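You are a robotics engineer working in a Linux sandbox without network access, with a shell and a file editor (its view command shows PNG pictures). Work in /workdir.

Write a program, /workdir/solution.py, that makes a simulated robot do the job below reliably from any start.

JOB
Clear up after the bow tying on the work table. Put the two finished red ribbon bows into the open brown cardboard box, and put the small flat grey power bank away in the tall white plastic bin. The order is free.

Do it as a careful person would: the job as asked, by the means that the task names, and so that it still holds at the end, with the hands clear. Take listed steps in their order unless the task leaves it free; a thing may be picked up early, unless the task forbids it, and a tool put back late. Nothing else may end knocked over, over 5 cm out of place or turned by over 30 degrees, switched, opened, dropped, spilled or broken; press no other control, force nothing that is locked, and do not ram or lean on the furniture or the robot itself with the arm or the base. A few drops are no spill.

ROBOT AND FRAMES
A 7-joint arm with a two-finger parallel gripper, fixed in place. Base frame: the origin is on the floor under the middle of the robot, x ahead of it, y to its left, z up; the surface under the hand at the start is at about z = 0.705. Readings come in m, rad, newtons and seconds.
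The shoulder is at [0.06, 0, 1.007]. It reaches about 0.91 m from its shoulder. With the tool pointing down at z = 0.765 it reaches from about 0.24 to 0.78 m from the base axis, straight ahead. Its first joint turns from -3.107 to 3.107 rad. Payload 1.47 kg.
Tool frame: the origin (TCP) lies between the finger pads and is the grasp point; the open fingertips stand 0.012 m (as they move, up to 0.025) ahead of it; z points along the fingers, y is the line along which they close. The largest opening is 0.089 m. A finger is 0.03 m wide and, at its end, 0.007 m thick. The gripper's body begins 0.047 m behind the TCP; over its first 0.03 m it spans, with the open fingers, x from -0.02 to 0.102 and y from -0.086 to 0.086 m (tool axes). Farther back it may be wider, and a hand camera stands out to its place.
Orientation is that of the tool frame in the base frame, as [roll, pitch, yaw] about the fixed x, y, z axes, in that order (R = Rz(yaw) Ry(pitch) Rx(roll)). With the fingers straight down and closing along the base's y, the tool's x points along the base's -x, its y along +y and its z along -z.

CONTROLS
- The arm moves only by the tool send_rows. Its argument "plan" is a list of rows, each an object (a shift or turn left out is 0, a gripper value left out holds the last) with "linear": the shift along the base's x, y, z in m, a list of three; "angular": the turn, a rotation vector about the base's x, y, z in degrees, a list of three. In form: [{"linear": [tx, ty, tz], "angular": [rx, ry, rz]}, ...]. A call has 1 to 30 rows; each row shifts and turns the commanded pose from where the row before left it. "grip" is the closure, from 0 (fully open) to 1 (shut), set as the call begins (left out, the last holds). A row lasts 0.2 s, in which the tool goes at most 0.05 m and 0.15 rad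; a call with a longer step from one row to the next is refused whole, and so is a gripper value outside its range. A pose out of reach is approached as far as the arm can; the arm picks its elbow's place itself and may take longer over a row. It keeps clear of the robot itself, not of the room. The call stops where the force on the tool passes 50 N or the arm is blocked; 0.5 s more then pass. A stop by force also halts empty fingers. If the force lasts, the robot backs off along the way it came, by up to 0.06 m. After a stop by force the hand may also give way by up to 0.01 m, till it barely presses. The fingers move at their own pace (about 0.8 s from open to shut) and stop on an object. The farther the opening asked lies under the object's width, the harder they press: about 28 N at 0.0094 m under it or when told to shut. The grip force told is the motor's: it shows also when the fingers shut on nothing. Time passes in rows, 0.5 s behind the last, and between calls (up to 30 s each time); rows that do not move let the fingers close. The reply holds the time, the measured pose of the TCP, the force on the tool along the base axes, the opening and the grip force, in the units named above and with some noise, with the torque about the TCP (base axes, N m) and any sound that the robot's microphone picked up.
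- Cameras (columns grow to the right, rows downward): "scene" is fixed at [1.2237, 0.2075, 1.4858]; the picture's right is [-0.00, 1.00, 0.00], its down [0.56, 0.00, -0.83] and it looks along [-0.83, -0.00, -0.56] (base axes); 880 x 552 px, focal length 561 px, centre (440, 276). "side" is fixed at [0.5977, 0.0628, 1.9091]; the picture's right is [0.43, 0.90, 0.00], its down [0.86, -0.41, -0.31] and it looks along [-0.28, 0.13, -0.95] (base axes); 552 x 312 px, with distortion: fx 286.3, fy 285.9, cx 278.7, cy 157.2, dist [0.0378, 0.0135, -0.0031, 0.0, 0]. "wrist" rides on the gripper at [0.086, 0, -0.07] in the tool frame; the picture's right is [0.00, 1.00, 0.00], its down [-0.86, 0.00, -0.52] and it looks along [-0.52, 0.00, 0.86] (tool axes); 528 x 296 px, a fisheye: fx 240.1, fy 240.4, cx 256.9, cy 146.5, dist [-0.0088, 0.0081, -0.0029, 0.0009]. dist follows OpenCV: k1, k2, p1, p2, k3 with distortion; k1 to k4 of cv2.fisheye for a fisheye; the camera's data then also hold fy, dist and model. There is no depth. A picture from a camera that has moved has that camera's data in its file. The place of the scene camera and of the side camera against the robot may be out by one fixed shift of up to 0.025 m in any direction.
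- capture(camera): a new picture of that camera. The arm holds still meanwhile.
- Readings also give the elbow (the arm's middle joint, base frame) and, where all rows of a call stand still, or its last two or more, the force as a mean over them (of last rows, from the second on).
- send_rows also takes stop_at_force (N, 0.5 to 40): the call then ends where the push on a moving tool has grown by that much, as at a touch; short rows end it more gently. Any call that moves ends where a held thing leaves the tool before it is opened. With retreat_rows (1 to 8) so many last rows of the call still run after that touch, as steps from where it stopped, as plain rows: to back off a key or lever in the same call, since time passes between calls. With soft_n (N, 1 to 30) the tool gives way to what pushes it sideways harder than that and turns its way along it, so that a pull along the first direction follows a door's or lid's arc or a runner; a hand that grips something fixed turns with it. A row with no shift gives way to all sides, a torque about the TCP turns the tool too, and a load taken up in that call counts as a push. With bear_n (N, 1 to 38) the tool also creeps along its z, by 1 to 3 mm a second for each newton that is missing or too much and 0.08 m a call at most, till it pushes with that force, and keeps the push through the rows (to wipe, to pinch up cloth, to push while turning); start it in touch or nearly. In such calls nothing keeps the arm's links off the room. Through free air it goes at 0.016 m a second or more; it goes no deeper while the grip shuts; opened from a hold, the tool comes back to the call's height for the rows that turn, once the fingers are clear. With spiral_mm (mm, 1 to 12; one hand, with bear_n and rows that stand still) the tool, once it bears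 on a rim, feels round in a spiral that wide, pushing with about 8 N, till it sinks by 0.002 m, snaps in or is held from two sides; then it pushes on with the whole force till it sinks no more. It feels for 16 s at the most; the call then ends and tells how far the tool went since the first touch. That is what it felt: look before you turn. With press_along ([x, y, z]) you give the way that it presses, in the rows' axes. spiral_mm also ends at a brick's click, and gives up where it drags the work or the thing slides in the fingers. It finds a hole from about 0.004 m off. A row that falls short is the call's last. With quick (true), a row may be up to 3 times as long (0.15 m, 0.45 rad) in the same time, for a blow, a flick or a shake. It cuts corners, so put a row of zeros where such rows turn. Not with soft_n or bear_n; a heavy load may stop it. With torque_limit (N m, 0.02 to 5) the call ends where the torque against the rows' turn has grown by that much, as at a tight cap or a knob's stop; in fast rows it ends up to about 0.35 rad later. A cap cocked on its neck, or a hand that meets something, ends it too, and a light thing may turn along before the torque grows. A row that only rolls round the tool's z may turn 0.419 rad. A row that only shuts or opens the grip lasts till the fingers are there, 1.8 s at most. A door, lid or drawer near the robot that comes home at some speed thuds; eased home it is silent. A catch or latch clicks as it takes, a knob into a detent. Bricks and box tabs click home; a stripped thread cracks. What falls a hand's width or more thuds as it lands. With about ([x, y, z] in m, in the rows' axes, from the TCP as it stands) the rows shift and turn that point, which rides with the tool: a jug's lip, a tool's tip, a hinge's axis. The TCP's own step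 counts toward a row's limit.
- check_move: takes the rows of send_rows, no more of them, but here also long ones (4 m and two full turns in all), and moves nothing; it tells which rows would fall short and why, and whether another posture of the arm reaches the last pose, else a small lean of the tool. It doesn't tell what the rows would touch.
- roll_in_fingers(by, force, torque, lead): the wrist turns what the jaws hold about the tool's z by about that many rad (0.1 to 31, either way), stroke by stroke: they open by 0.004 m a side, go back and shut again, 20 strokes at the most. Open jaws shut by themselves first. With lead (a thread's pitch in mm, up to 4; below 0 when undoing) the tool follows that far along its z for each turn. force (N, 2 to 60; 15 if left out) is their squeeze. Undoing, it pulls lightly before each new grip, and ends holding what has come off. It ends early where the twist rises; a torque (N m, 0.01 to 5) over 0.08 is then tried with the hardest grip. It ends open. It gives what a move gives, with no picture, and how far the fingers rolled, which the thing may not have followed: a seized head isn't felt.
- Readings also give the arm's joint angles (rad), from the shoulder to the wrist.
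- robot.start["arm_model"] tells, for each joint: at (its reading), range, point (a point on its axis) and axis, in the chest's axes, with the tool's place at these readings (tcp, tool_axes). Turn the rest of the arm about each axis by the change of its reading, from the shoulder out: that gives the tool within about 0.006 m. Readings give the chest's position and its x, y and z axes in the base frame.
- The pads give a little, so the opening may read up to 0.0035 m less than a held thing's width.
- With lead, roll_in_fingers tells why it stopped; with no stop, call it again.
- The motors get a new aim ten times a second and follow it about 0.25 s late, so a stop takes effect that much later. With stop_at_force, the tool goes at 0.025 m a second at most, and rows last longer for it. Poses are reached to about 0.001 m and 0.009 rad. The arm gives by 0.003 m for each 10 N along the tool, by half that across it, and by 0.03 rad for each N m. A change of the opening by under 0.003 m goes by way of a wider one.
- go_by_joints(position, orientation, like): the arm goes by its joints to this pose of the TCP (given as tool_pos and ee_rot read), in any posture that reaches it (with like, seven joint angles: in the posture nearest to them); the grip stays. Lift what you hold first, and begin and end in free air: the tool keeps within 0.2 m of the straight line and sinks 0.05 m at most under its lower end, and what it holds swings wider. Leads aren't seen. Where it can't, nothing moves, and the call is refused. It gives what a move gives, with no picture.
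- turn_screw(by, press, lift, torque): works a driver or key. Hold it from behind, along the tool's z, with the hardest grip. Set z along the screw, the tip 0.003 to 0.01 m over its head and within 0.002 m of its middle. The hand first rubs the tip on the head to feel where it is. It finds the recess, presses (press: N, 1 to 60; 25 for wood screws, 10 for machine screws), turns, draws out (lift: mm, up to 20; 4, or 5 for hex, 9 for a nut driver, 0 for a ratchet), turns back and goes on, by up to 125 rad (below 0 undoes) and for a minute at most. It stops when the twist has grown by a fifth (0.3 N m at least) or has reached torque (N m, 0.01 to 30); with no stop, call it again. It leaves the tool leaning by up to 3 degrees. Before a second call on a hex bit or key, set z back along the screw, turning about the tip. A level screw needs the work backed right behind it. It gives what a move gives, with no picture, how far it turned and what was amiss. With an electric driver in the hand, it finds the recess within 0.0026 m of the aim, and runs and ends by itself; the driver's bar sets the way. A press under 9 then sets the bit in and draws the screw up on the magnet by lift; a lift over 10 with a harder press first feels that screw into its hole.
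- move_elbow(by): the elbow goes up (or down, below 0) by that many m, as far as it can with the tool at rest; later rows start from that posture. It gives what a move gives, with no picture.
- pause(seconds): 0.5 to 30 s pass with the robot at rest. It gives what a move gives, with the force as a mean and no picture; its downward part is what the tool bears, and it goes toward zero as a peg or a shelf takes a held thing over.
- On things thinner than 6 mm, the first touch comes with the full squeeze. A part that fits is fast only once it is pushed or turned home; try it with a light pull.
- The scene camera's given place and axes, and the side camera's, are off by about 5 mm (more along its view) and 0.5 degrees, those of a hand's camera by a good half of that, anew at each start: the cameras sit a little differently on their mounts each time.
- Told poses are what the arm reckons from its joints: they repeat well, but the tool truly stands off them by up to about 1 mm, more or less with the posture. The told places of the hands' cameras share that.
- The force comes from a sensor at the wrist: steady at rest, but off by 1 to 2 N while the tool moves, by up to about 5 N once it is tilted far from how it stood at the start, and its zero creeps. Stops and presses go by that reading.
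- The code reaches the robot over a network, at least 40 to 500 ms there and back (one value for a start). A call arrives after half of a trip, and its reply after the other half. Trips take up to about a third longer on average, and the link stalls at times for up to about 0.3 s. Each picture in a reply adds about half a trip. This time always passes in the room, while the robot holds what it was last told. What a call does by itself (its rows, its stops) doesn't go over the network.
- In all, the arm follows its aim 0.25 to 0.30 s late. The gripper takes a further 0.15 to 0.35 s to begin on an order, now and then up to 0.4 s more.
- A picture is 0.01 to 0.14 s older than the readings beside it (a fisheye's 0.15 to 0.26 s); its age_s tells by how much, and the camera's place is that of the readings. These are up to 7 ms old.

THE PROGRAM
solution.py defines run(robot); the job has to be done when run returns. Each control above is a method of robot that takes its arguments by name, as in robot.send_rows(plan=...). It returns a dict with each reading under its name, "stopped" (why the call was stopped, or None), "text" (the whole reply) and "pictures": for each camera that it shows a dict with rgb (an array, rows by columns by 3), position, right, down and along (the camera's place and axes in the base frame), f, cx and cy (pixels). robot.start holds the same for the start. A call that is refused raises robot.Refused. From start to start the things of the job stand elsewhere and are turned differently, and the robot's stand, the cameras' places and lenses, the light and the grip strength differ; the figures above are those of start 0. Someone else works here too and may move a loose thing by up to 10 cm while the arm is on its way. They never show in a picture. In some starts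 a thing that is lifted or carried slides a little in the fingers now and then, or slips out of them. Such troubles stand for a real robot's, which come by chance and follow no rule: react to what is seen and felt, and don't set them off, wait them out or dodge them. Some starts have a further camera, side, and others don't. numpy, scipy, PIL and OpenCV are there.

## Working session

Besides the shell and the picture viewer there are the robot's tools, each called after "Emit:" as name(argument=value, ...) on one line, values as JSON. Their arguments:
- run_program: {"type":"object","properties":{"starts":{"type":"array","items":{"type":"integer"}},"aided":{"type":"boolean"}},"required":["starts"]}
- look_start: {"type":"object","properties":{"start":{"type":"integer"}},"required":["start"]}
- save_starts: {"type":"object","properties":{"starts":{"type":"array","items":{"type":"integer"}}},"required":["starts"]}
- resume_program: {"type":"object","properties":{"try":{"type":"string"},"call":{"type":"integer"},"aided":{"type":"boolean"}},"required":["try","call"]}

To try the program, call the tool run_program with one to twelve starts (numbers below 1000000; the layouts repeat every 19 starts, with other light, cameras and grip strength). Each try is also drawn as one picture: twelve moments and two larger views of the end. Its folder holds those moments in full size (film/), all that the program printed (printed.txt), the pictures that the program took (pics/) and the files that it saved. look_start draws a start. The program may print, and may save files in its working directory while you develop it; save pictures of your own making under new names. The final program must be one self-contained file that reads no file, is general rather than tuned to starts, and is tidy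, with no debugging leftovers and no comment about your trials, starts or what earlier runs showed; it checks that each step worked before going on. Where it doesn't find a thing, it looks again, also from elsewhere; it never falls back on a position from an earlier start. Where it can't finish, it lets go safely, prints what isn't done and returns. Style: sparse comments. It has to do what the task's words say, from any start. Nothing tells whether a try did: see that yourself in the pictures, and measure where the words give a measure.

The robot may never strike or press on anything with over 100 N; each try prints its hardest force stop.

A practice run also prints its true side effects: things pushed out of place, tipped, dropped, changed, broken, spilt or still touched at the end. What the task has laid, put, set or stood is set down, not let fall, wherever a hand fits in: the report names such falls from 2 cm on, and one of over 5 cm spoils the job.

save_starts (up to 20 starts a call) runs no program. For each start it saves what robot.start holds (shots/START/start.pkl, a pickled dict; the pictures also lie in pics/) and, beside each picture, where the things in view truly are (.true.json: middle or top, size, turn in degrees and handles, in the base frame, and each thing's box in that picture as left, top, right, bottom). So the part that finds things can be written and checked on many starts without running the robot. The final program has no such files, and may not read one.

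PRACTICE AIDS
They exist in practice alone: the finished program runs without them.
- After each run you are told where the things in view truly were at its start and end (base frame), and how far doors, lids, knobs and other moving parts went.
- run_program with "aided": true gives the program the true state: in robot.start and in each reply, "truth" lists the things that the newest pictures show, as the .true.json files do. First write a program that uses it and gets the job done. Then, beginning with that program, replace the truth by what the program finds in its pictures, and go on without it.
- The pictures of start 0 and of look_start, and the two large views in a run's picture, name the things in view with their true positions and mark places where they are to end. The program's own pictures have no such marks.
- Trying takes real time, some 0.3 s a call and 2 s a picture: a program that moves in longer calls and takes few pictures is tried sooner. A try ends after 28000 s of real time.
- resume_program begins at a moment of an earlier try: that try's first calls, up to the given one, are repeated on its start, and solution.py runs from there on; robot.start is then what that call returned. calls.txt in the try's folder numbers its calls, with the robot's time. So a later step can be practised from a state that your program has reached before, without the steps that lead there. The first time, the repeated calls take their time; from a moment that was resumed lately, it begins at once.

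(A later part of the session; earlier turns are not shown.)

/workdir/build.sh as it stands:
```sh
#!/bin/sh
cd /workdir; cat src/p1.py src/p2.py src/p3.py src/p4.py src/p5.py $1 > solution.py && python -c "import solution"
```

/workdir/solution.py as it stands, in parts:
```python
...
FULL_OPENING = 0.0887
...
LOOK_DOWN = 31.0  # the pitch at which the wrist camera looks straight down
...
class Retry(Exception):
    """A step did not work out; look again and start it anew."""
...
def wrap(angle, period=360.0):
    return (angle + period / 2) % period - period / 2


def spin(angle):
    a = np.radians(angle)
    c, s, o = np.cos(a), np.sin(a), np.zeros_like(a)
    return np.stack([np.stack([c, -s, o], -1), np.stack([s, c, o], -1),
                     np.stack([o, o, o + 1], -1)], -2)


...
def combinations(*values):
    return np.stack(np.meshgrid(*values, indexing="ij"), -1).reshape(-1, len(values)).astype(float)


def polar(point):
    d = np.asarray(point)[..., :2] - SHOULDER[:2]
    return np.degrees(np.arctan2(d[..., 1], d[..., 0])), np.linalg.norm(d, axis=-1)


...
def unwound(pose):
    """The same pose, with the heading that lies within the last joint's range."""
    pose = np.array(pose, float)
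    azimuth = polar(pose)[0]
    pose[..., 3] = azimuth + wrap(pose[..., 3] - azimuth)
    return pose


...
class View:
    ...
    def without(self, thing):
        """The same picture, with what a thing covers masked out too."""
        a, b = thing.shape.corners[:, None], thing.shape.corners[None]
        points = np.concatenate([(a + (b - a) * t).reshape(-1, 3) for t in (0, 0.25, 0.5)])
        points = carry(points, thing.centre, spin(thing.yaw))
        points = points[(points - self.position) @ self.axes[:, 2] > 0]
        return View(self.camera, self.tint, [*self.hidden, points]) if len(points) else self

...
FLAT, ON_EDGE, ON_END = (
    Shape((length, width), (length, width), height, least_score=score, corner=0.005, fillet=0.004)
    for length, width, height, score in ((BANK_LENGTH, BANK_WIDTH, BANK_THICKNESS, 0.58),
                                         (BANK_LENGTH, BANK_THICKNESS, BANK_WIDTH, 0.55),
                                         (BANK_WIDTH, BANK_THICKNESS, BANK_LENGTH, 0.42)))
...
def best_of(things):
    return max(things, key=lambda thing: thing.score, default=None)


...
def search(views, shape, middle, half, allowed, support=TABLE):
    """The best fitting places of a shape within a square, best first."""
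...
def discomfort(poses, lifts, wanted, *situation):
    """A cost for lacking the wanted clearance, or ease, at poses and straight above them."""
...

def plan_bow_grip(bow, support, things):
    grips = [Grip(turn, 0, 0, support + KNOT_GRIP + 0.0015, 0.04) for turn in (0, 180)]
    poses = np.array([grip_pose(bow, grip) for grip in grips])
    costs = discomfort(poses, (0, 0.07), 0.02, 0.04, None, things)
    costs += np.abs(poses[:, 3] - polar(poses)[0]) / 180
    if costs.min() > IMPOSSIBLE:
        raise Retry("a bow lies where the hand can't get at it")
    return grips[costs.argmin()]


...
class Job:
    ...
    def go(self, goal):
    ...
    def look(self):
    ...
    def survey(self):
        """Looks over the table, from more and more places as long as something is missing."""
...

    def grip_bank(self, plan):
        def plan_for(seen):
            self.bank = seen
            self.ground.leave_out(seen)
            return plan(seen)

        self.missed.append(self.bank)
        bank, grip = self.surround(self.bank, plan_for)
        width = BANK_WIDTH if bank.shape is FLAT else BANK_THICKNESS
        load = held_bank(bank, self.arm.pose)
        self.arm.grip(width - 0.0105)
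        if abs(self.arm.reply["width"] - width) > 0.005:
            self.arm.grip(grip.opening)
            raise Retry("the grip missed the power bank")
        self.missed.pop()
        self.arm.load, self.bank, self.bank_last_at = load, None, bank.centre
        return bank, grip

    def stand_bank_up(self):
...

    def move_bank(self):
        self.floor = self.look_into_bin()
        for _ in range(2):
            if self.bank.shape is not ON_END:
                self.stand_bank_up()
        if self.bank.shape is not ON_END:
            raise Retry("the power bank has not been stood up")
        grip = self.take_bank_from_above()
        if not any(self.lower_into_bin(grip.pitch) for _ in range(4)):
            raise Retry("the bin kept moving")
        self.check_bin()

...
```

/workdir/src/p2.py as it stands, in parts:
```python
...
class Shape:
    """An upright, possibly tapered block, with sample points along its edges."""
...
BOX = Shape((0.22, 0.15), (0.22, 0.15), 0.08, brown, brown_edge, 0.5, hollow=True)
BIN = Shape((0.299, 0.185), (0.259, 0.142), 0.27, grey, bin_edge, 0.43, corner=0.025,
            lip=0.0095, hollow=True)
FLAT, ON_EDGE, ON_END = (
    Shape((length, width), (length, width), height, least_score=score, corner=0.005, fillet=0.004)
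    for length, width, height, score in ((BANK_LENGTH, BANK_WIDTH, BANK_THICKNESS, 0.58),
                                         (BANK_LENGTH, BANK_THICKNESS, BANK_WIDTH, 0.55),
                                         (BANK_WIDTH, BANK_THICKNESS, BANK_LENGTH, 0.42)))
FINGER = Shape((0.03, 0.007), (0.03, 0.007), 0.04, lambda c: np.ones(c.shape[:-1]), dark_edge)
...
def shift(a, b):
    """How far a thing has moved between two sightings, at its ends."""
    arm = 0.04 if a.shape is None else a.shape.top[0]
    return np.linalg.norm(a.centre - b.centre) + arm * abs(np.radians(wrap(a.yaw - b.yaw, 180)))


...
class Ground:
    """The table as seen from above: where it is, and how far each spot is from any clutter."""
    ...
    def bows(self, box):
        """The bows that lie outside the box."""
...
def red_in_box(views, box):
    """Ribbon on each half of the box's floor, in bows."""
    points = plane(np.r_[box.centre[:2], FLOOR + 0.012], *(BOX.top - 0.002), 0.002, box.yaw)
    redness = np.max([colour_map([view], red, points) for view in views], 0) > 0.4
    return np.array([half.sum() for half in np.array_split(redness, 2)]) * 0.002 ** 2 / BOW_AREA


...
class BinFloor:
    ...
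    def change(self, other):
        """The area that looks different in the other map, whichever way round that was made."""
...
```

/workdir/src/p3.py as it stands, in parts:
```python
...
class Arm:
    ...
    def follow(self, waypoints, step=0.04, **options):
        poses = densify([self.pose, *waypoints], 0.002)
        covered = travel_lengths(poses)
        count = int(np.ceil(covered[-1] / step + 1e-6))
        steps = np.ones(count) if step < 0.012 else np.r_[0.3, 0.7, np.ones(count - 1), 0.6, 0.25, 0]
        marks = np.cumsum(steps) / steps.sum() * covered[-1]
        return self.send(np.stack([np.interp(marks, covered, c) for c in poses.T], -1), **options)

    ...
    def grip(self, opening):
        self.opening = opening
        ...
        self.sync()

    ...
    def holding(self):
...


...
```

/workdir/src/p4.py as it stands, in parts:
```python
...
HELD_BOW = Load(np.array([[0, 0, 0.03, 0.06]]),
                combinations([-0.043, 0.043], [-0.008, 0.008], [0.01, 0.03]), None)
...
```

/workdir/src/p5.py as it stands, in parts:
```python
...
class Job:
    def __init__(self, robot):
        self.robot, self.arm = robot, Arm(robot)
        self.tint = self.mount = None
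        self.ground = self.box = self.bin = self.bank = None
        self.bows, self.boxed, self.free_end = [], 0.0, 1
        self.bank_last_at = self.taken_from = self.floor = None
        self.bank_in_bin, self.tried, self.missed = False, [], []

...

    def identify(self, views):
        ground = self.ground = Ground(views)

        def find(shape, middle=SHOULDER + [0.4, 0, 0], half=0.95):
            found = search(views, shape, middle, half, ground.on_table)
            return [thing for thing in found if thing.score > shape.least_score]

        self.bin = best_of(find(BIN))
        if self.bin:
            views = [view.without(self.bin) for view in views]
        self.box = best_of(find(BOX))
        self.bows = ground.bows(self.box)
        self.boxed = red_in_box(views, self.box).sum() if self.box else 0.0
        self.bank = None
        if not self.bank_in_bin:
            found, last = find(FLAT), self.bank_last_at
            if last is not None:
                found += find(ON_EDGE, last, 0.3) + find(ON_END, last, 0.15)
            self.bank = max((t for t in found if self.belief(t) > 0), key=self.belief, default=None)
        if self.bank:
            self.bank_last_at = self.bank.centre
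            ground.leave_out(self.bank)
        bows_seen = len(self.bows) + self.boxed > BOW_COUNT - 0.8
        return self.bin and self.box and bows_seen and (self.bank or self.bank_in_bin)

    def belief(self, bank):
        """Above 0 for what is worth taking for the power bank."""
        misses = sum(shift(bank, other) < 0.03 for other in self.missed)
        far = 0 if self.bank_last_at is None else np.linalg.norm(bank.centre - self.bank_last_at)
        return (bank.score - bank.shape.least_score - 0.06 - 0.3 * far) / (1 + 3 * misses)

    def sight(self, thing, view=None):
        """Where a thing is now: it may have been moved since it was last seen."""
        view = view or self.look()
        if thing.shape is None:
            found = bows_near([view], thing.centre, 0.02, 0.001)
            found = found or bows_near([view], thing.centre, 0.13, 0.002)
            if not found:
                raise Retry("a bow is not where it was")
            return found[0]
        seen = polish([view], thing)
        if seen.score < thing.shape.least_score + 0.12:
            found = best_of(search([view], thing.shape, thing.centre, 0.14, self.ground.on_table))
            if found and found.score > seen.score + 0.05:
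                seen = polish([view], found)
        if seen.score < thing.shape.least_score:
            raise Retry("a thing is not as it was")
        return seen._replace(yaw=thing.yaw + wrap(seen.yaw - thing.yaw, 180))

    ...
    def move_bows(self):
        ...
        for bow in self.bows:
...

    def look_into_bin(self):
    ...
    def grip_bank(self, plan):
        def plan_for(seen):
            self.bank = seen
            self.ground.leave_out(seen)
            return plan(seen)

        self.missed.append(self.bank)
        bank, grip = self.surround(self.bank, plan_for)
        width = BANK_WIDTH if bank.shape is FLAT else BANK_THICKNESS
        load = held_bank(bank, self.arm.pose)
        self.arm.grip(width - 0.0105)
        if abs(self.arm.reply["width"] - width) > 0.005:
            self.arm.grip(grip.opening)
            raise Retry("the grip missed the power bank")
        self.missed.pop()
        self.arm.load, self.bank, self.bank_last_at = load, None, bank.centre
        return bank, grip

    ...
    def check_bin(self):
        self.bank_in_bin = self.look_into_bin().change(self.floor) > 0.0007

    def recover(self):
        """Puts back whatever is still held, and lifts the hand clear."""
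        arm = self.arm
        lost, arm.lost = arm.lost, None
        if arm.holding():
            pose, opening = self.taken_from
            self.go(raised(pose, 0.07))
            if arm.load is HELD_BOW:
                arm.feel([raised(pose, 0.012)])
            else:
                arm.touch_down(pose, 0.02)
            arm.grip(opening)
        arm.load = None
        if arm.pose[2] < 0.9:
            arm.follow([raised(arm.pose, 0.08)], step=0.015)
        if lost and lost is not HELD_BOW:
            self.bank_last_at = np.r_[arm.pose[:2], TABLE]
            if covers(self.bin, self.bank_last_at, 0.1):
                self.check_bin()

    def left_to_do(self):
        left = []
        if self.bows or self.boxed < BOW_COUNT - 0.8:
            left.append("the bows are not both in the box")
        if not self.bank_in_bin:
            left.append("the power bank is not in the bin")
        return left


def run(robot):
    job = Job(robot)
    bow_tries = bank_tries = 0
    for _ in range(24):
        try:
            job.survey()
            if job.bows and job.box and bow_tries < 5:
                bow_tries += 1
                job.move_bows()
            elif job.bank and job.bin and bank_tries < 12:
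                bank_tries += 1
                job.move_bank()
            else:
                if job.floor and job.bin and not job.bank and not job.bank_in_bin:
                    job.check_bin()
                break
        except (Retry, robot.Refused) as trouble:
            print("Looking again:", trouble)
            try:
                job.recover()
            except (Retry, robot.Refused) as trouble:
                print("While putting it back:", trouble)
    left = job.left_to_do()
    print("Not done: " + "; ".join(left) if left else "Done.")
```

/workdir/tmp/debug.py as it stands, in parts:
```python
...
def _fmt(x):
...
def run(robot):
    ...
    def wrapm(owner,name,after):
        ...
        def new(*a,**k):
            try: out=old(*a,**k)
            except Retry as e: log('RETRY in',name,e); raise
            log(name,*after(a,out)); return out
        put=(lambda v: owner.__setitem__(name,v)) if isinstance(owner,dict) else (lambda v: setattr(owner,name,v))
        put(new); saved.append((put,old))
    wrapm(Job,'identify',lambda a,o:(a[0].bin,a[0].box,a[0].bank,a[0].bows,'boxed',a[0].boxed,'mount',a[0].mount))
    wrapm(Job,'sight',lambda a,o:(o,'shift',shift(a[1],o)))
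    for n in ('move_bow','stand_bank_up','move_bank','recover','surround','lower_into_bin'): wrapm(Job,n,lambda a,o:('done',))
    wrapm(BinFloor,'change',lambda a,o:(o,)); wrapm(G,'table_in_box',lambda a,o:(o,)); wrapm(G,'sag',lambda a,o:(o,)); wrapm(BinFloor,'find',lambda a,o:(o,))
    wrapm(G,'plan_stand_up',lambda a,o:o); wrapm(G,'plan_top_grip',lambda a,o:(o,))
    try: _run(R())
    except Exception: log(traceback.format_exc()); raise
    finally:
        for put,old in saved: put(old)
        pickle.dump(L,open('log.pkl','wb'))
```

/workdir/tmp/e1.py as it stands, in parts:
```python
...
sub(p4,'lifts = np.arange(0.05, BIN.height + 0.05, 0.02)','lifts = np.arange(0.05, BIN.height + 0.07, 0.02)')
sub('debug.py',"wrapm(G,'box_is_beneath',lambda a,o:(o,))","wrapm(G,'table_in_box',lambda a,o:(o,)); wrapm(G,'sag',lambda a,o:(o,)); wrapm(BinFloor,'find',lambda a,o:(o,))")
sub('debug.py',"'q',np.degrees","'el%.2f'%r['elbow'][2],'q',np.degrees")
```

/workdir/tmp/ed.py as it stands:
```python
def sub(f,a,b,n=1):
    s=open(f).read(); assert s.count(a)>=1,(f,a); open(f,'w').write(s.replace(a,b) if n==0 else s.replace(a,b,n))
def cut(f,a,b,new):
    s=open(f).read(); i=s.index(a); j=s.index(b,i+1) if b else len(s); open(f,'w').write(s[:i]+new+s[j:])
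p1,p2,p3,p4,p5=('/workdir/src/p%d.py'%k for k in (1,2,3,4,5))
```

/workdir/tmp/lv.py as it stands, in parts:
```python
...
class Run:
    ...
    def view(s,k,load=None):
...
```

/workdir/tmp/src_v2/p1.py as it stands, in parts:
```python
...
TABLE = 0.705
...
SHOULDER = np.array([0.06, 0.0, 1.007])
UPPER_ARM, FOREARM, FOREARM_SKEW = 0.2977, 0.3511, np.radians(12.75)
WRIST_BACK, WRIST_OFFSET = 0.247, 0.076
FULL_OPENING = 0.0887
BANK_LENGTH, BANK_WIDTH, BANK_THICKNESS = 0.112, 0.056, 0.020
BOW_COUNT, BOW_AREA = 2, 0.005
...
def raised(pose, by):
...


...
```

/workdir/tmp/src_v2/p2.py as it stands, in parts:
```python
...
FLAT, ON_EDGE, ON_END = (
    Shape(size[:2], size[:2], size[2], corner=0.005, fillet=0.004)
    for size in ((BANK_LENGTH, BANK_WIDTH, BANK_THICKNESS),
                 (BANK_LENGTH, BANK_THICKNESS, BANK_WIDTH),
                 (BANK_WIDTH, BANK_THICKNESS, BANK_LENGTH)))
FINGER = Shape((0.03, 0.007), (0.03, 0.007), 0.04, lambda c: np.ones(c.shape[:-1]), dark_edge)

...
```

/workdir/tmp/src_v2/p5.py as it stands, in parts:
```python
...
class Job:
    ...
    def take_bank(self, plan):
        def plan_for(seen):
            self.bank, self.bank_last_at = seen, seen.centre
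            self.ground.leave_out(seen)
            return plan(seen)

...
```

```bash
cd /workdir/tmp && cat > e3.py <<'E'
from ed import *
sub(p4,'def plan_bow_grip','''def plan_close_looks(place, things):
    """Two poses side by side, from which the camera looks down on a place."""
    heading, height = combinations(np.arange(-180, 180, 20), [0.93, 0.99, 1.05]).T
    pairs = unwound([np.c_[(place + spin(heading) @ [-0.06, aside, 0])[:, :2], height, heading,
                           0 * heading + LOOK_DOWN] for aside in (-0.05, 0.05)])
    costs = discomfort(pairs, (0,), 0.04, FULL_OPENING, None, things).sum(0)
    return pairs[:, np.argmin(costs + 10 * height + np.abs(wrap(heading - polar(place)[0])) / 90)]


def plan_bow_grip''')
sub(p5,'    def grip_bank','''    def inspect_bank(self):
        """Makes sure from close by that it is the bank, and which way up it is."""
        guess, views = self.bank, []
        for pose in plan_close_looks(guess.centre, [self.box, self.bin]):
            self.go(pose)
            views.append(self.look().without(self.bin))
        bank = best_of(thing for shape in (FLAT, ON_EDGE, ON_END)
                       for thing in search(views, shape, guess.centre, 0.09, self.ground.on_table))
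        if bank is None or bank.score < 0.6:
            self.missed.append(guess)
            raise Retry("that is not the power bank")
        self.bank = bank

    def grip_bank''')
sub(p5,'''    def move_bank(self):
''','''    def move_bank(self):
        if self.bank.shape is not FLAT or self.bank.score < 0.8:
            self.inspect_bank()
''')
sub('debug.py',"for n in ('move_bow'","wrapm(Job,'inspect_bank',lambda a,o:(a[0].bank,))\n    for n in ('move_bow'")
E
python e3.py; cd ..; cat > tmp/exp_close.py <<'E'

def _exp(robot):
    job = Job(robot); job.survey()
    def close(name, centre):
        views=[]
        for pose in plan_close_looks(centre, [job.box, job.bin]):
            job.go(pose); views.append(job.look().without(job.bin))
        print(name, np.round(pose,2).tolist(), *[_fmt(best_of(search(views, s, centre, .09, job.ground.on_table))) for s in (FLAT, ON_EDGE, ON_END)])
    V=[v.without(job.bin) for v in job.ground.views]
    close('flat', job.bank.centre)
    for s in (FLAT, ON_EDGE, ON_END):
        r=best_of(t for t in search(V, s, job.bank.centre, .3, job.ground.on_table) if np.linalg.norm(t.centre-job.bank.centre)>.13)
        if r: close('rival '+_fmt(r), r.centre)
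    job.stand_bank_up()
    if job.bank.shape is ON_END: close('stood', job.bank.centre)
_run = _exp
E
cat src/p[1-5].py tmp/debug.py tmp/exp_close.py > solution.py
```

```text
(no output)
```

Emit:
run_program(starts=[41,42,48,50])

```text
start 41: the program crashed; ended at 70 s after 30 calls; force stops 0; side effects: none; picture: runs/022_start41/film.png
truly, at the start (base frame, m): ribbon bow middle [0.586, 0.137, 0.713], turned 96.0 degrees; small packing box middle [0.381, -0.11, 0.745], turned 39.0 degrees; ribbon bow middle [0.599, 0.23, 0.713], turned -94.0 degrees; grey power bank middle [0.3, 0.27, 0.715], turned 90.0 degrees; white plastic bin middle [0.29, 0.663, 0.84], turned 94.0 degrees
truly, at the end (base frame, m): ribbon bow middle [0.586, 0.137, 0.713], turned 96.0 degrees; small packing box middle [0.381, -0.11, 0.745], turned 39.0 degrees; ribbon bow middle [0.599, 0.23, 0.713], turned -94.0 degrees; grey power bank middle [0.299, 0.269, 0.715], turned 94.0 degrees; white plastic bin middle [0.29, 0.663, 0.84], turned 94.0 degrees; kitchen scale tare button middle [0.494, 0.46, 0.724], slid to -0.0 (shut 0.0, open 0.002); tied ribbon middle [0.583, 0.232, 0.714], its own corners [[0.604, 0.224, 0.716], [0.591, 0.236, 0.712], [0.52, 0.268, 0.709], [0.604, 0.224, 0.713]], 100% lying open; gold elastic cord middle [0.554, 0.134, 0.71]; bow tray middle [0.595, 0.23, 0.722], turned 92.0 degrees; gold elastic cord middle [0.632, 0.228, 0.71]; tied ribbon middle [0.602, 0.138, 0.714], its own corners [[0.581, 0.143, 0.716], [0.596, 0.133, 0.712], [0.674, 0.104, 0.709], [0.581, 0.143, 0.713]], 100% lying open; kitchen scale middle [0.58, 0.515, 0.714], turned -90.0 degrees; charger lead middle [0.268, 0.654, 0.712]
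truly, parts that move: kitchen scale tare button slides from 0 (shut) to 2 (open) mm: -0 at the start, -0 to -0 on the way, -0 at the end; tally counter count key slides from 0 (shut) to 5 (open) mm: -0 at the start, -0 to -0 on the way, -0 at the end
flat [0.26, 0.34, 0.93, -20.0, 31.0] FLAT(0.300 0.269 90 s0.87) EDGE(0.285 0.270 90 s0.17) END(0.193 0.200 90 s0.31)
rival FLAT(0.528 0.458 181 s0.22) [0.47, 0.41, 0.93, 80.0, 31.0] FLAT(0.527 0.458 0 s0.33) EDGE(0.542 0.442 0 s0.41) END(0.529 0.444 2 s0.37)
rival EDGE(0.496 0.139 90 s0.32) [0.46, 0.21, 0.93, -20.0, 31.0] FLAT(0.542 0.095 176 s0.18) EDGE(0.493 0.224 92 s0.25) END(0.498 0.133 89 s0.24)
rival END(0.508 0.088 150 s0.44) [0.43, 0.06, 0.93, 60.0, 31.0] FLAT(0.541 0.103 180 s0.18) EDGE(0.547 0.085 -1 s0.35) END(0.522 0.087 4 s0.26)
Traceback (most recent call last):
  File "solution.py", line 1367, in run
    try: _run(R())
         ~~~~^^^^^
  File "solution.py", line 1385, in _exp
    job.stand_bank_up()
    ~~~~~~~~~~~~~~~~~^^
  File "solution.py", line 1356, in new
    try: out=old(*a,**k)
             ~~~^^^^^^^^
  File "solution.py", line 1198, in stand_bank_up
    self.lift(0.08)
    ~~~~~~~~~^^^^^^
  File "solution.py", line 1092, in lift
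    self.arm.move(raised(self.arm.pose, by), step=0.02)
    ~~~~~~~~~~~~~^^^^^^^^^^^^^^^^^^^^^^^^^^^^^^^^^^^^^^
  File "solution.py", line 684, in move
    self.check_load()
    ~~~~~~~~~~~~~~~^^
  File "solution.py", line 680, in check_load
    raise Retry("it slipped out of the fingers")
<run_path>.Retry: it slipped out of the fingers

start 42: the program ran to its end; ended at 86 s after 39 calls; force stops 0; side effects: none; picture: runs/022_start42/film.png
truly, at the start (base frame, m): ribbon bow middle [0.586, 0.187, 0.713], turned 96.0 degrees; small packing box middle [0.394, -0.021, 0.745], turned 150.0 degrees; ribbon bow middle [0.599, 0.28, 0.713], turned -94.0 degrees; grey power bank middle [0.3, 0.32, 0.715], turned 90.0 degrees; white plastic bin middle [0.298, 0.637, 0.84], turned -97.0 degrees
truly, at the end (base frame, m): ribbon bow middle [0.586, 0.187, 0.713], turned 96.0 degrees; small packing box middle [0.394, -0.021, 0.745], turned 150.0 degrees; ribbon bow middle [0.599, 0.28, 0.713], turned -94.0 degrees; grey power bank middle [0.297, 0.319, 0.761], turned 30.0 degrees; white plastic bin middle [0.298, 0.637, 0.84], turned -97.0 degrees; kitchen scale tare button middle [0.494, 0.51, 0.724], slid to -0.0 (shut 0.0, open 0.002); charger lead middle [0.321, 0.642, 0.712]; black charger middle [0.291, 0.683, 0.732], turned -93.0 degrees; tied ribbon middle [0.583, 0.282, 0.714], its own corners [[0.604, 0.274, 0.716], [0.591, 0.286, 0.712], [0.52, 0.318, 0.709], [0.604, 0.274, 0.713]], 100% lying open; gold elastic cord middle [0.554, 0.184, 0.71]; bow tray middle [0.595, 0.28, 0.722], turned 92.0 degrees; kitchen scale middle [0.58, 0.565, 0.714], turned -90.0 degrees
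truly, parts that move: kitchen scale tare button slides from 0 (shut) to 2 (open) mm: -0 at the start, -0 to -0 on the way, -0 at the end
flat [0.24, 0.37, 0.93, 0.0, 31.0] FLAT(0.298 0.319 90 s0.86) EDGE(0.282 0.319 89 s0.19) END(0.202 0.229 132 s0.31)
rival FLAT(0.512 0.181 96 s0.27) [0.44, 0.15, 0.93, 60.0, 31.0] FLAT(0.508 0.184 91 s0.22) EDGE(0.495 0.184 93 s0.27) END(0.518 0.157 150 s0.21)
rival EDGE(0.492 0.195 90 s0.31) [0.42, 0.17, 0.93, 60.0, 31.0] FLAT(0.544 0.149 182 s0.18) EDGE(0.544 0.137 0 s0.28) END(0.534 0.154 180 s0.15)
rival END(0.510 0.136 158 s0.43) [0.47, 0.2, 0.93, -20.0, 31.0] FLAT(0.512 0.181 94 s0.23) EDGE(0.494 0.197 92 s0.31) END(0.499 0.163 95 s0.22)
stood [0.24, 0.37, 0.93, 0.0, 31.0] FLAT(0.305 0.319 96 s0.03) EDGE(0.189 0.274 90 s0.41) END(0.296 0.319 120 s0.81)

start 48: the program ran to its end; ended at 77 s after 39 calls; force stops 0; side effects: none; picture: runs/022_start48/film.png
truly, at the start (base frame, m): ribbon bow middle [0.586, 0.087, 0.713], turned 96.0 degrees; small packing box middle [0.404, -0.168, 0.745], turned 155.0 degrees; ribbon bow middle [0.599, 0.18, 0.713], turned -94.0 degrees; grey power bank middle [0.3, 0.22, 0.715], turned 90.0 degrees; white plastic bin middle [0.316, 0.656, 0.84], turned 68.0 degrees
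truly, at the end (base frame, m): ribbon bow middle [0.586, 0.087, 0.713], turned 96.0 degrees; small packing box middle [0.404, -0.168, 0.745], turned 155.0 degrees; ribbon bow middle [0.599, 0.18, 0.713], turned -94.0 degrees; grey power bank middle [0.391, 0.373, 0.761], turned 105.0 degrees; white plastic bin middle [0.316, 0.656, 0.84], turned 68.0 degrees; kitchen scale tare button middle [0.494, 0.41, 0.724], slid to -0.0 (shut 0.0, open 0.002); black charger middle [0.309, 0.61, 0.732], turned 71.0 degrees; tied ribbon middle [0.583, 0.182, 0.714], its own corners [[0.604, 0.174, 0.716], [0.591, 0.186, 0.712], [0.52, 0.218, 0.709], [0.604, 0.174, 0.713]], 100% lying open; kitchen scale middle [0.58, 0.465, 0.714], turned -90.0 degrees; bow tray middle [0.595, 0.18, 0.722], turned 92.0 degrees; gold elastic cord middle [0.632, 0.178, 0.71]; charger lead middle [0.292, 0.658, 0.712]; tied ribbon middle [0.602, 0.088, 0.714], its own corners [[0.581, 0.093, 0.716], [0.596, 0.083, 0.712], [0.674, 0.054, 0.709], [0.581, 0.093, 0.713]], 100% lying open; tally counter count key middle [0.542, 0.656, 0.755], slid to -0.0 (shut 0.0, open 0.005); charger lead's plug middle [0.371, 0.712, 0.715], turned 68.0 degrees; tally counter middle [0.53, 0.67, 0.728], turned 90.0 degrees
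truly, parts that move: kitchen scale tare button slides from 0 (shut) to 2 (open) mm: -0 at the start, -0 to -0 on the way, -0 at the end; tally counter count key slides from 0 (shut) to 5 (open) mm: -0 at the start, -0 to -0 on the way, -0 at the end; tally counter clear key slides from 0 (shut) to 5 (open) mm: -0 at the start, -0 to -0 on the way, -0 at the end
flat [0.29, 0.15, 0.93, 120.0, 31.0] FLAT(0.301 0.220 90 s0.88) EDGE(0.193 0.143 99 s0.44) END(0.207 0.141 64 s0.16)
rival FLAT(0.530 0.412 4 s0.35) [0.47, 0.36, 0.93, 80.0, 31.0] FLAT(0.528 0.409 181 s0.30) EDGE(0.533 0.393 -0 s0.37) END(0.531 0.395 1 s0.34)
rival EDGE(0.529 0.398 2 s0.43) [0.47, 0.35, 0.93, 80.0, 31.0] FLAT(0.528 0.409 0 s0.30) EDGE(0.607 0.392 0 s0.37) END(0.531 0.391 1 s0.36)
rival END(0.481 0.422 91 s0.37) [0.42, 0.37, 0.93, 80.0, 31.0] FLAT(0.528 0.409 181 s0.30) EDGE(0.536 0.394 -1 s0.41) END(0.517 0.396 -3 s0.33)
stood [0.33, 0.32, 0.93, 80.0, 31.0] FLAT(0.496 0.437 109 s0.19) EDGE(0.484 0.437 93 s0.29) END(0.394 0.372 15 s0.76)

start 50: the program ran to its end; ended at 85 s after 39 calls; force stops 0; side effects: none; picture: runs/022_start50/film.png
truly, at the start (base frame, m): small packing box middle [0.365, 0.005, 0.745], turned 142.0 degrees; grey power bank middle [0.35, 0.27, 0.715], turned 90.0 degrees; white plastic bin middle [0.343, 0.73, 0.84], turned 68.0 degrees
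truly, at the end (base frame, m): small packing box middle [0.365, 0.005, 0.745], turned 142.0 degrees; ribbon bow middle [0.649, 0.23, 0.713], turned -94.0 degrees; grey power bank middle [0.441, 0.422, 0.761], turned -74.0 degrees; white plastic bin middle [0.343, 0.73, 0.84], turned 68.0 degrees; kitchen scale tare button middle [0.544, 0.46, 0.724], slid to -0.0 (shut 0.0, open 0.002); tied ribbon middle [0.633, 0.232, 0.714], its own corners [[0.654, 0.224, 0.716], [0.641, 0.236, 0.712], [0.57, 0.268, 0.709], [0.654, 0.224, 0.713]], 100% lying open; kitchen scale middle [0.63, 0.515, 0.714], turned -90.0 degrees; bow tray middle [0.645, 0.23, 0.722], turned 92.0 degrees; black charger middle [0.337, 0.684, 0.732], turned 72.0 degrees; gold elastic cord middle [0.682, 0.228, 0.71]; tied ribbon middle [0.652, 0.138, 0.714], its own corners [[0.631, 0.143, 0.716], [0.646, 0.133, 0.712], [0.724, 0.104, 0.709], [0.631, 0.143, 0.713]], 100% lying open; charger lead middle [0.319, 0.732, 0.712]; tally counter count key middle [0.592, 0.706, 0.755], slid to -0.0 (shut 0.0, open 0.005)
truly, parts that move: kitchen scale tare button slides from 0 (shut) to 2 (open) mm: -0 at the start, -0 to -0 on the way, -0 at the end; tally counter count key slides from 0 (shut) to 5 (open) mm: -0 at the start, -0 to -0 on the way, -0 at the end; tally counter clear key slides from 0 (shut) to 5 (open) mm: -0 at the start, -0 to -0 on the way, -0 at the end
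flat [0.31, 0.2, 0.93, 100.0, 31.0] FLAT(0.349 0.272 90 s0.89) EDGE(0.359 0.274 89 s0.12) END(0.251 0.220 161 s0.18)
rival FLAT(0.580 0.460 2 s0.30) [0.51, 0.49, 0.93, 20.0, 31.0] FLAT(0.578 0.458 181 s0.31) EDGE(0.581 0.445 0 s0.29) END(0.546 0.514 84 s0.23)
rival EDGE(0.580 0.443 0 s0.40) [0.51, 0.47, 0.93, 20.0, 31.0] FLAT(0.577 0.458 0 s0.30) EDGE(0.660 0.445 0 s0.34) END(0.544 0.488 75 s0.21)
rival END(0.250 0.085 56 s0.55) [0.18, 0.11, 1.05, 20.0, 31.0] None None None
stood [0.38, 0.37, 0.93, 80.0, 31.0] FLAT(0.557 0.330 59 s0.14) EDGE(0.531 0.492 91 s0.30) END(0.441 0.422 14 s0.79)
```

```bash
cd /workdir/tmp && grep -h "^change\|^sag\|^table_in" ../runs/021*/log.txt | sort | awk '{a[$1]=a[$1]" "$2} END{for(k in a) print k, a[k]}' | cut -c1-700; cat > e4.py <<'E'
from ed import *
cut(p5,'    def identify','    def sight(self','''    def identify(self, views):
        """True if everything that the job still needs is clearly seen."""
        ground = self.ground = Ground(views)

        def find(shape):
            found = search(views, shape, WORK_AREA, 0.95, ground.on_table)
            return best_of(thing for thing in found if thing.score > shape.least_score)

        self.bin = find(BIN)
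        if self.bin:
            views = [view.without(self.bin) for view in views]
        self.box = find(BOX)
        self.bows = ground.bows(self.box)
        self.boxed = red_in_box(views, self.box).sum() if self.box else 0.0
        self.bank = None if self.bank_in_bin else self.likeliest_bank(views)
        bank_seen = self.bank and self.bank.score > self.bank.shape.least_score + 0.06
        bows_seen = len(self.bows) + self.boxed > BOW_COUNT - 0.8
        return self.bin and self.box and bows_seen and (bank_seen or self.bank_in_bin)

    def likeliest_bank(self, views):
        last, on_table = self.bank_last_at, self.ground.on_table
        found = search(views, FLAT, WORK_AREA, 0.95, on_table)
        if last is not None:
            found += search(views, ON_EDGE, last, 0.3, on_table)
            found += search(views, ON_END, last, 0.15, on_table)

        def promise(bank):
            far = 0 if last is None else np.linalg.norm(bank.centre - last)
            refuted = any(np.linalg.norm(bank.centre - place) < 0.06 for place in self.not_the_bank)
            return bank.score - bank.shape.least_score - 0.3 * far - 0.25 * refuted

        return max(found, key=promise, default=None)

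''')
sub(p5,'self.bank_in_bin, self.tried, self.missed = False, [], []','self.bank_in_bin, self.tried, self.not_the_bank = False, [], []')
cut(p5,'    def inspect_bank','    def grip_bank','''    def confirm_bank(self):
        """Unless it is plain, makes sure from close by that it is the bank, and which way up."""
        guess, views = self.bank, []
        if guess is None or guess.shape is FLAT and guess.score > 0.8:
            return guess is not None
        for pose in plan_close_looks(guess.centre, [self.box, self.bin]):
            self.go(pose)
            views.append(self.look().without(self.bin))
        found = [thing for shape in (FLAT, ON_EDGE, ON_END)
                 for thing in search(views, shape, guess.centre, 0.09, self.ground.on_table)]
        self.bank = best_of(thing for thing in found if thing.score > 0.57)
        if self.bank is None:
            self.not_the_bank.append(guess.centre)
        return self.bank is not None

''')
sub(p5,"        self.missed.append(self.bank)\n","")
sub(p5,"        self.missed.pop()\n","")
sub(p5,'''            self.bank = seen
''','''            self.bank, self.bank_last_at = seen, seen.centre
''')
sub(p5,'self.arm.load, self.bank, self.bank_last_at = load, None, bank.centre','self.arm.load, self.bank = load, None')
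sub(p5,'''        if self.bank.shape is not FLAT or self.bank.score < 0.8:
            self.inspect_bank()
''','')
sub(p5,'''        self.bank_in_bin = self.look_into_bin().change(self.floor) > 0.0007
''','''        if self.floor:
            self.bank_in_bin = self.look_into_bin().change(self.floor) > 0.0007
''')
sub(p5,'''        lost, arm.lost = arm.lost, None
''','''        if arm.lost and arm.lost is not HELD_BOW:
            self.bank_last_at = np.r_[arm.pose[:2], TABLE]
        arm.lost = None
''')
cut(p5,"        if lost and lost is not HELD_BOW:","    def left_to_do","\n")
cut(p5,"def run(robot)",None,'''def run(robot):
    job = Job(robot)
    bow_tries, bank_tries, bank_searches = 6, 12, 4
    for _ in range(26):
        try:
            job.survey()
            if job.bows and job.box and bow_tries:
                bow_tries -= 1
                job.move_bows()
            elif job.bank_in_bin or not (job.bin and bank_tries and bank_searches):
                break
            elif job.confirm_bank():
                bank_tries -= 1
                job.move_bank()
            else:
                bank_searches -= 1
                job.check_bin()
        except (Retry, robot.Refused) as trouble:
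            print("Looking again:", trouble)
            try:
                job.recover()
            except (Retry, robot.Refused) as trouble:
                print("While putting it back:", trouble)
    left = job.left_to_do()
    print("Not done: " + "; ".join(left) if left else "Done.")
''')
sub(p1,"WRIST_BACK, WRIST","WORK_AREA = SHOULDER + [0.4, 0, 0]\nWRIST_BACK, WRIST")
sub('debug.py',"wrapm(Job,'inspect_bank'","wrapm(Job,'confirm_bank'")
E
python e4.py; cd ..; ./build.sh tmp/debug.py; sed -n '/def recover/,/def left_to_do/p' src/p5.py
```

```text
change  0.00012 0.000252 0.001048 0.001148 0.00122 0.001532 0.001728 0.001872 0.002084 0.002084 0.002104 0.002176 0.00242
sag  0 0 0 0 0 0 0.001 0.001 0.001 0.001 0.01
table_in_box  0 0 0 0 0 0 0 0 0 0 0 0 0 0 0 0 0 0 0 0 0 0 0 0 0 0 0 0 0 0 0 0.001258 0.001261 0.001266 0.001321 0.002237 0.002242 0.002257 0.00237 0.003916 0.004329 0.004405 0.005168 0.006061 0.006485 0.007833 0.01818 0.02133
    def recover(self):
        """Puts back whatever is still held, and lifts the hand clear."""
        arm = self.arm
        if arm.lost and arm.lost is not HELD_BOW:
            self.bank_last_at = np.r_[arm.pose[:2], TABLE]
        arm.lost = None
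        if arm.holding():
            pose, opening = self.taken_from
            self.go(raised(pose, 0.07))
            if arm.load is HELD_BOW:
                arm.feel([raised(pose, 0.012)])
            else:
                arm.touch_down(pose, 0.02)
            arm.grip(opening)
        arm.load = None
        if arm.pose[2] < 0.9:
            arm.follow([raised(arm.pose, 0.08)], step=0.015)

    def left_to_do(self):
```

```bash
cd /workdir/tmp && for s in END FLAT BOX BIN; do echo $s $(cat ../runs/018_start{39,40,42,43,44,45,46,47,48,49,50}/log.txt ../runs/021_start{40,42,44,48,5?}/log.txt | grep "^sight $s" | sed 's/.* s\(0\.[0-9]*\)).*/\1/' | sort | head -14); done; cat > e5.py <<'E'
from ed import *
sub(p2,'''    Shape((length, width), (length, width), height, least_score=score, corner=0.005, fillet=0.004)
    for length, width, height, score in ((BANK_LENGTH, BANK_WIDTH, BANK_THICKNESS, 0.58),
                                         (BANK_LENGTH, BANK_THICKNESS, BANK_WIDTH, 0.55),
                                         (BANK_WIDTH, BANK_THICKNESS, BANK_LENGTH, 0.42)))''','''    Shape(size[:2], size[:2], size[2], corner=0.005, fillet=0.004)
    for size in ((BANK_LENGTH, BANK_WIDTH, BANK_THICKNESS),
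                 (BANK_LENGTH, BANK_THICKNESS, BANK_WIDTH),
                 (BANK_WIDTH, BANK_THICKNESS, BANK_LENGTH)))
SEEN_FROM_AFAR = {FLAT: 0.64, ON_EDGE: 0.61, ON_END: 0.48}  # scores that make a likely bank''')
sub(p5,'self.bank.score > self.bank.shape.least_score + 0.06','self.bank.score > SEEN_FROM_AFAR[self.bank.shape]')
sub(p5,'bank.score - bank.shape.least_score - 0.3','bank.score - SEEN_FROM_AFAR[bank.shape] - 0.3')
sub(p5,'''    def left_to_do''','''    def let_go(self):
        """The last resort: lowers what is held where it is, until it rests."""
        arm = self.arm
        if arm.holding():
            arm.follow([raised(arm.pose, TABLE + 0.04 - arm.pose[2])], 0.005, stop_at_force=3)
            arm.grip(self.taken_from[1])
            arm.follow([raised(arm.pose, 0.12)], step=0.015)

    def left_to_do''')
sub(p5,'''        try:
            job.survey()
''','''        try:
            job.recover()
            job.survey()
''')
sub(p5,'''            try:
                job.recover()
            except (Retry, robot.Refused) as trouble:
                print("While putting it back:", trouble)
''','''    job.let_go()
''')
E
python e5.py; cd ..; ./build.sh tmp/debug.py
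```

```text
END 0.71 0.72 0.73 0.74 0.75 0.76 0.76 0.76 0.76 0.76 0.76 0.76 0.76 0.77
FLAT 0.64 0.65 0.68 0.70 0.71 0.74 0.76 0.76 0.77 0.78 0.78 0.78 0.79 0.79
BOX 0.51 0.58 0.59 0.60 0.60 0.60 0.61 0.62 0.62 0.64 0.65 0.65 0.65 0.65
BIN 0.47 0.48 0.50 0.51 0.52 0.55 0.55 0.56 0.56 0.56 0.57 0.57 0.57 0.57
```

```bash
cd /workdir/tmp && python - <<'E'
from ed import *
sub(p5,'''        if seen.score < thing.shape.least_score:
''','''        if seen.score < thing.shape.least_score - 0.1 * (shift(thing, seen) < 0.015):
''')
E
cd ..; ./build.sh tmp/debug.py
```

```text
(no output)
```

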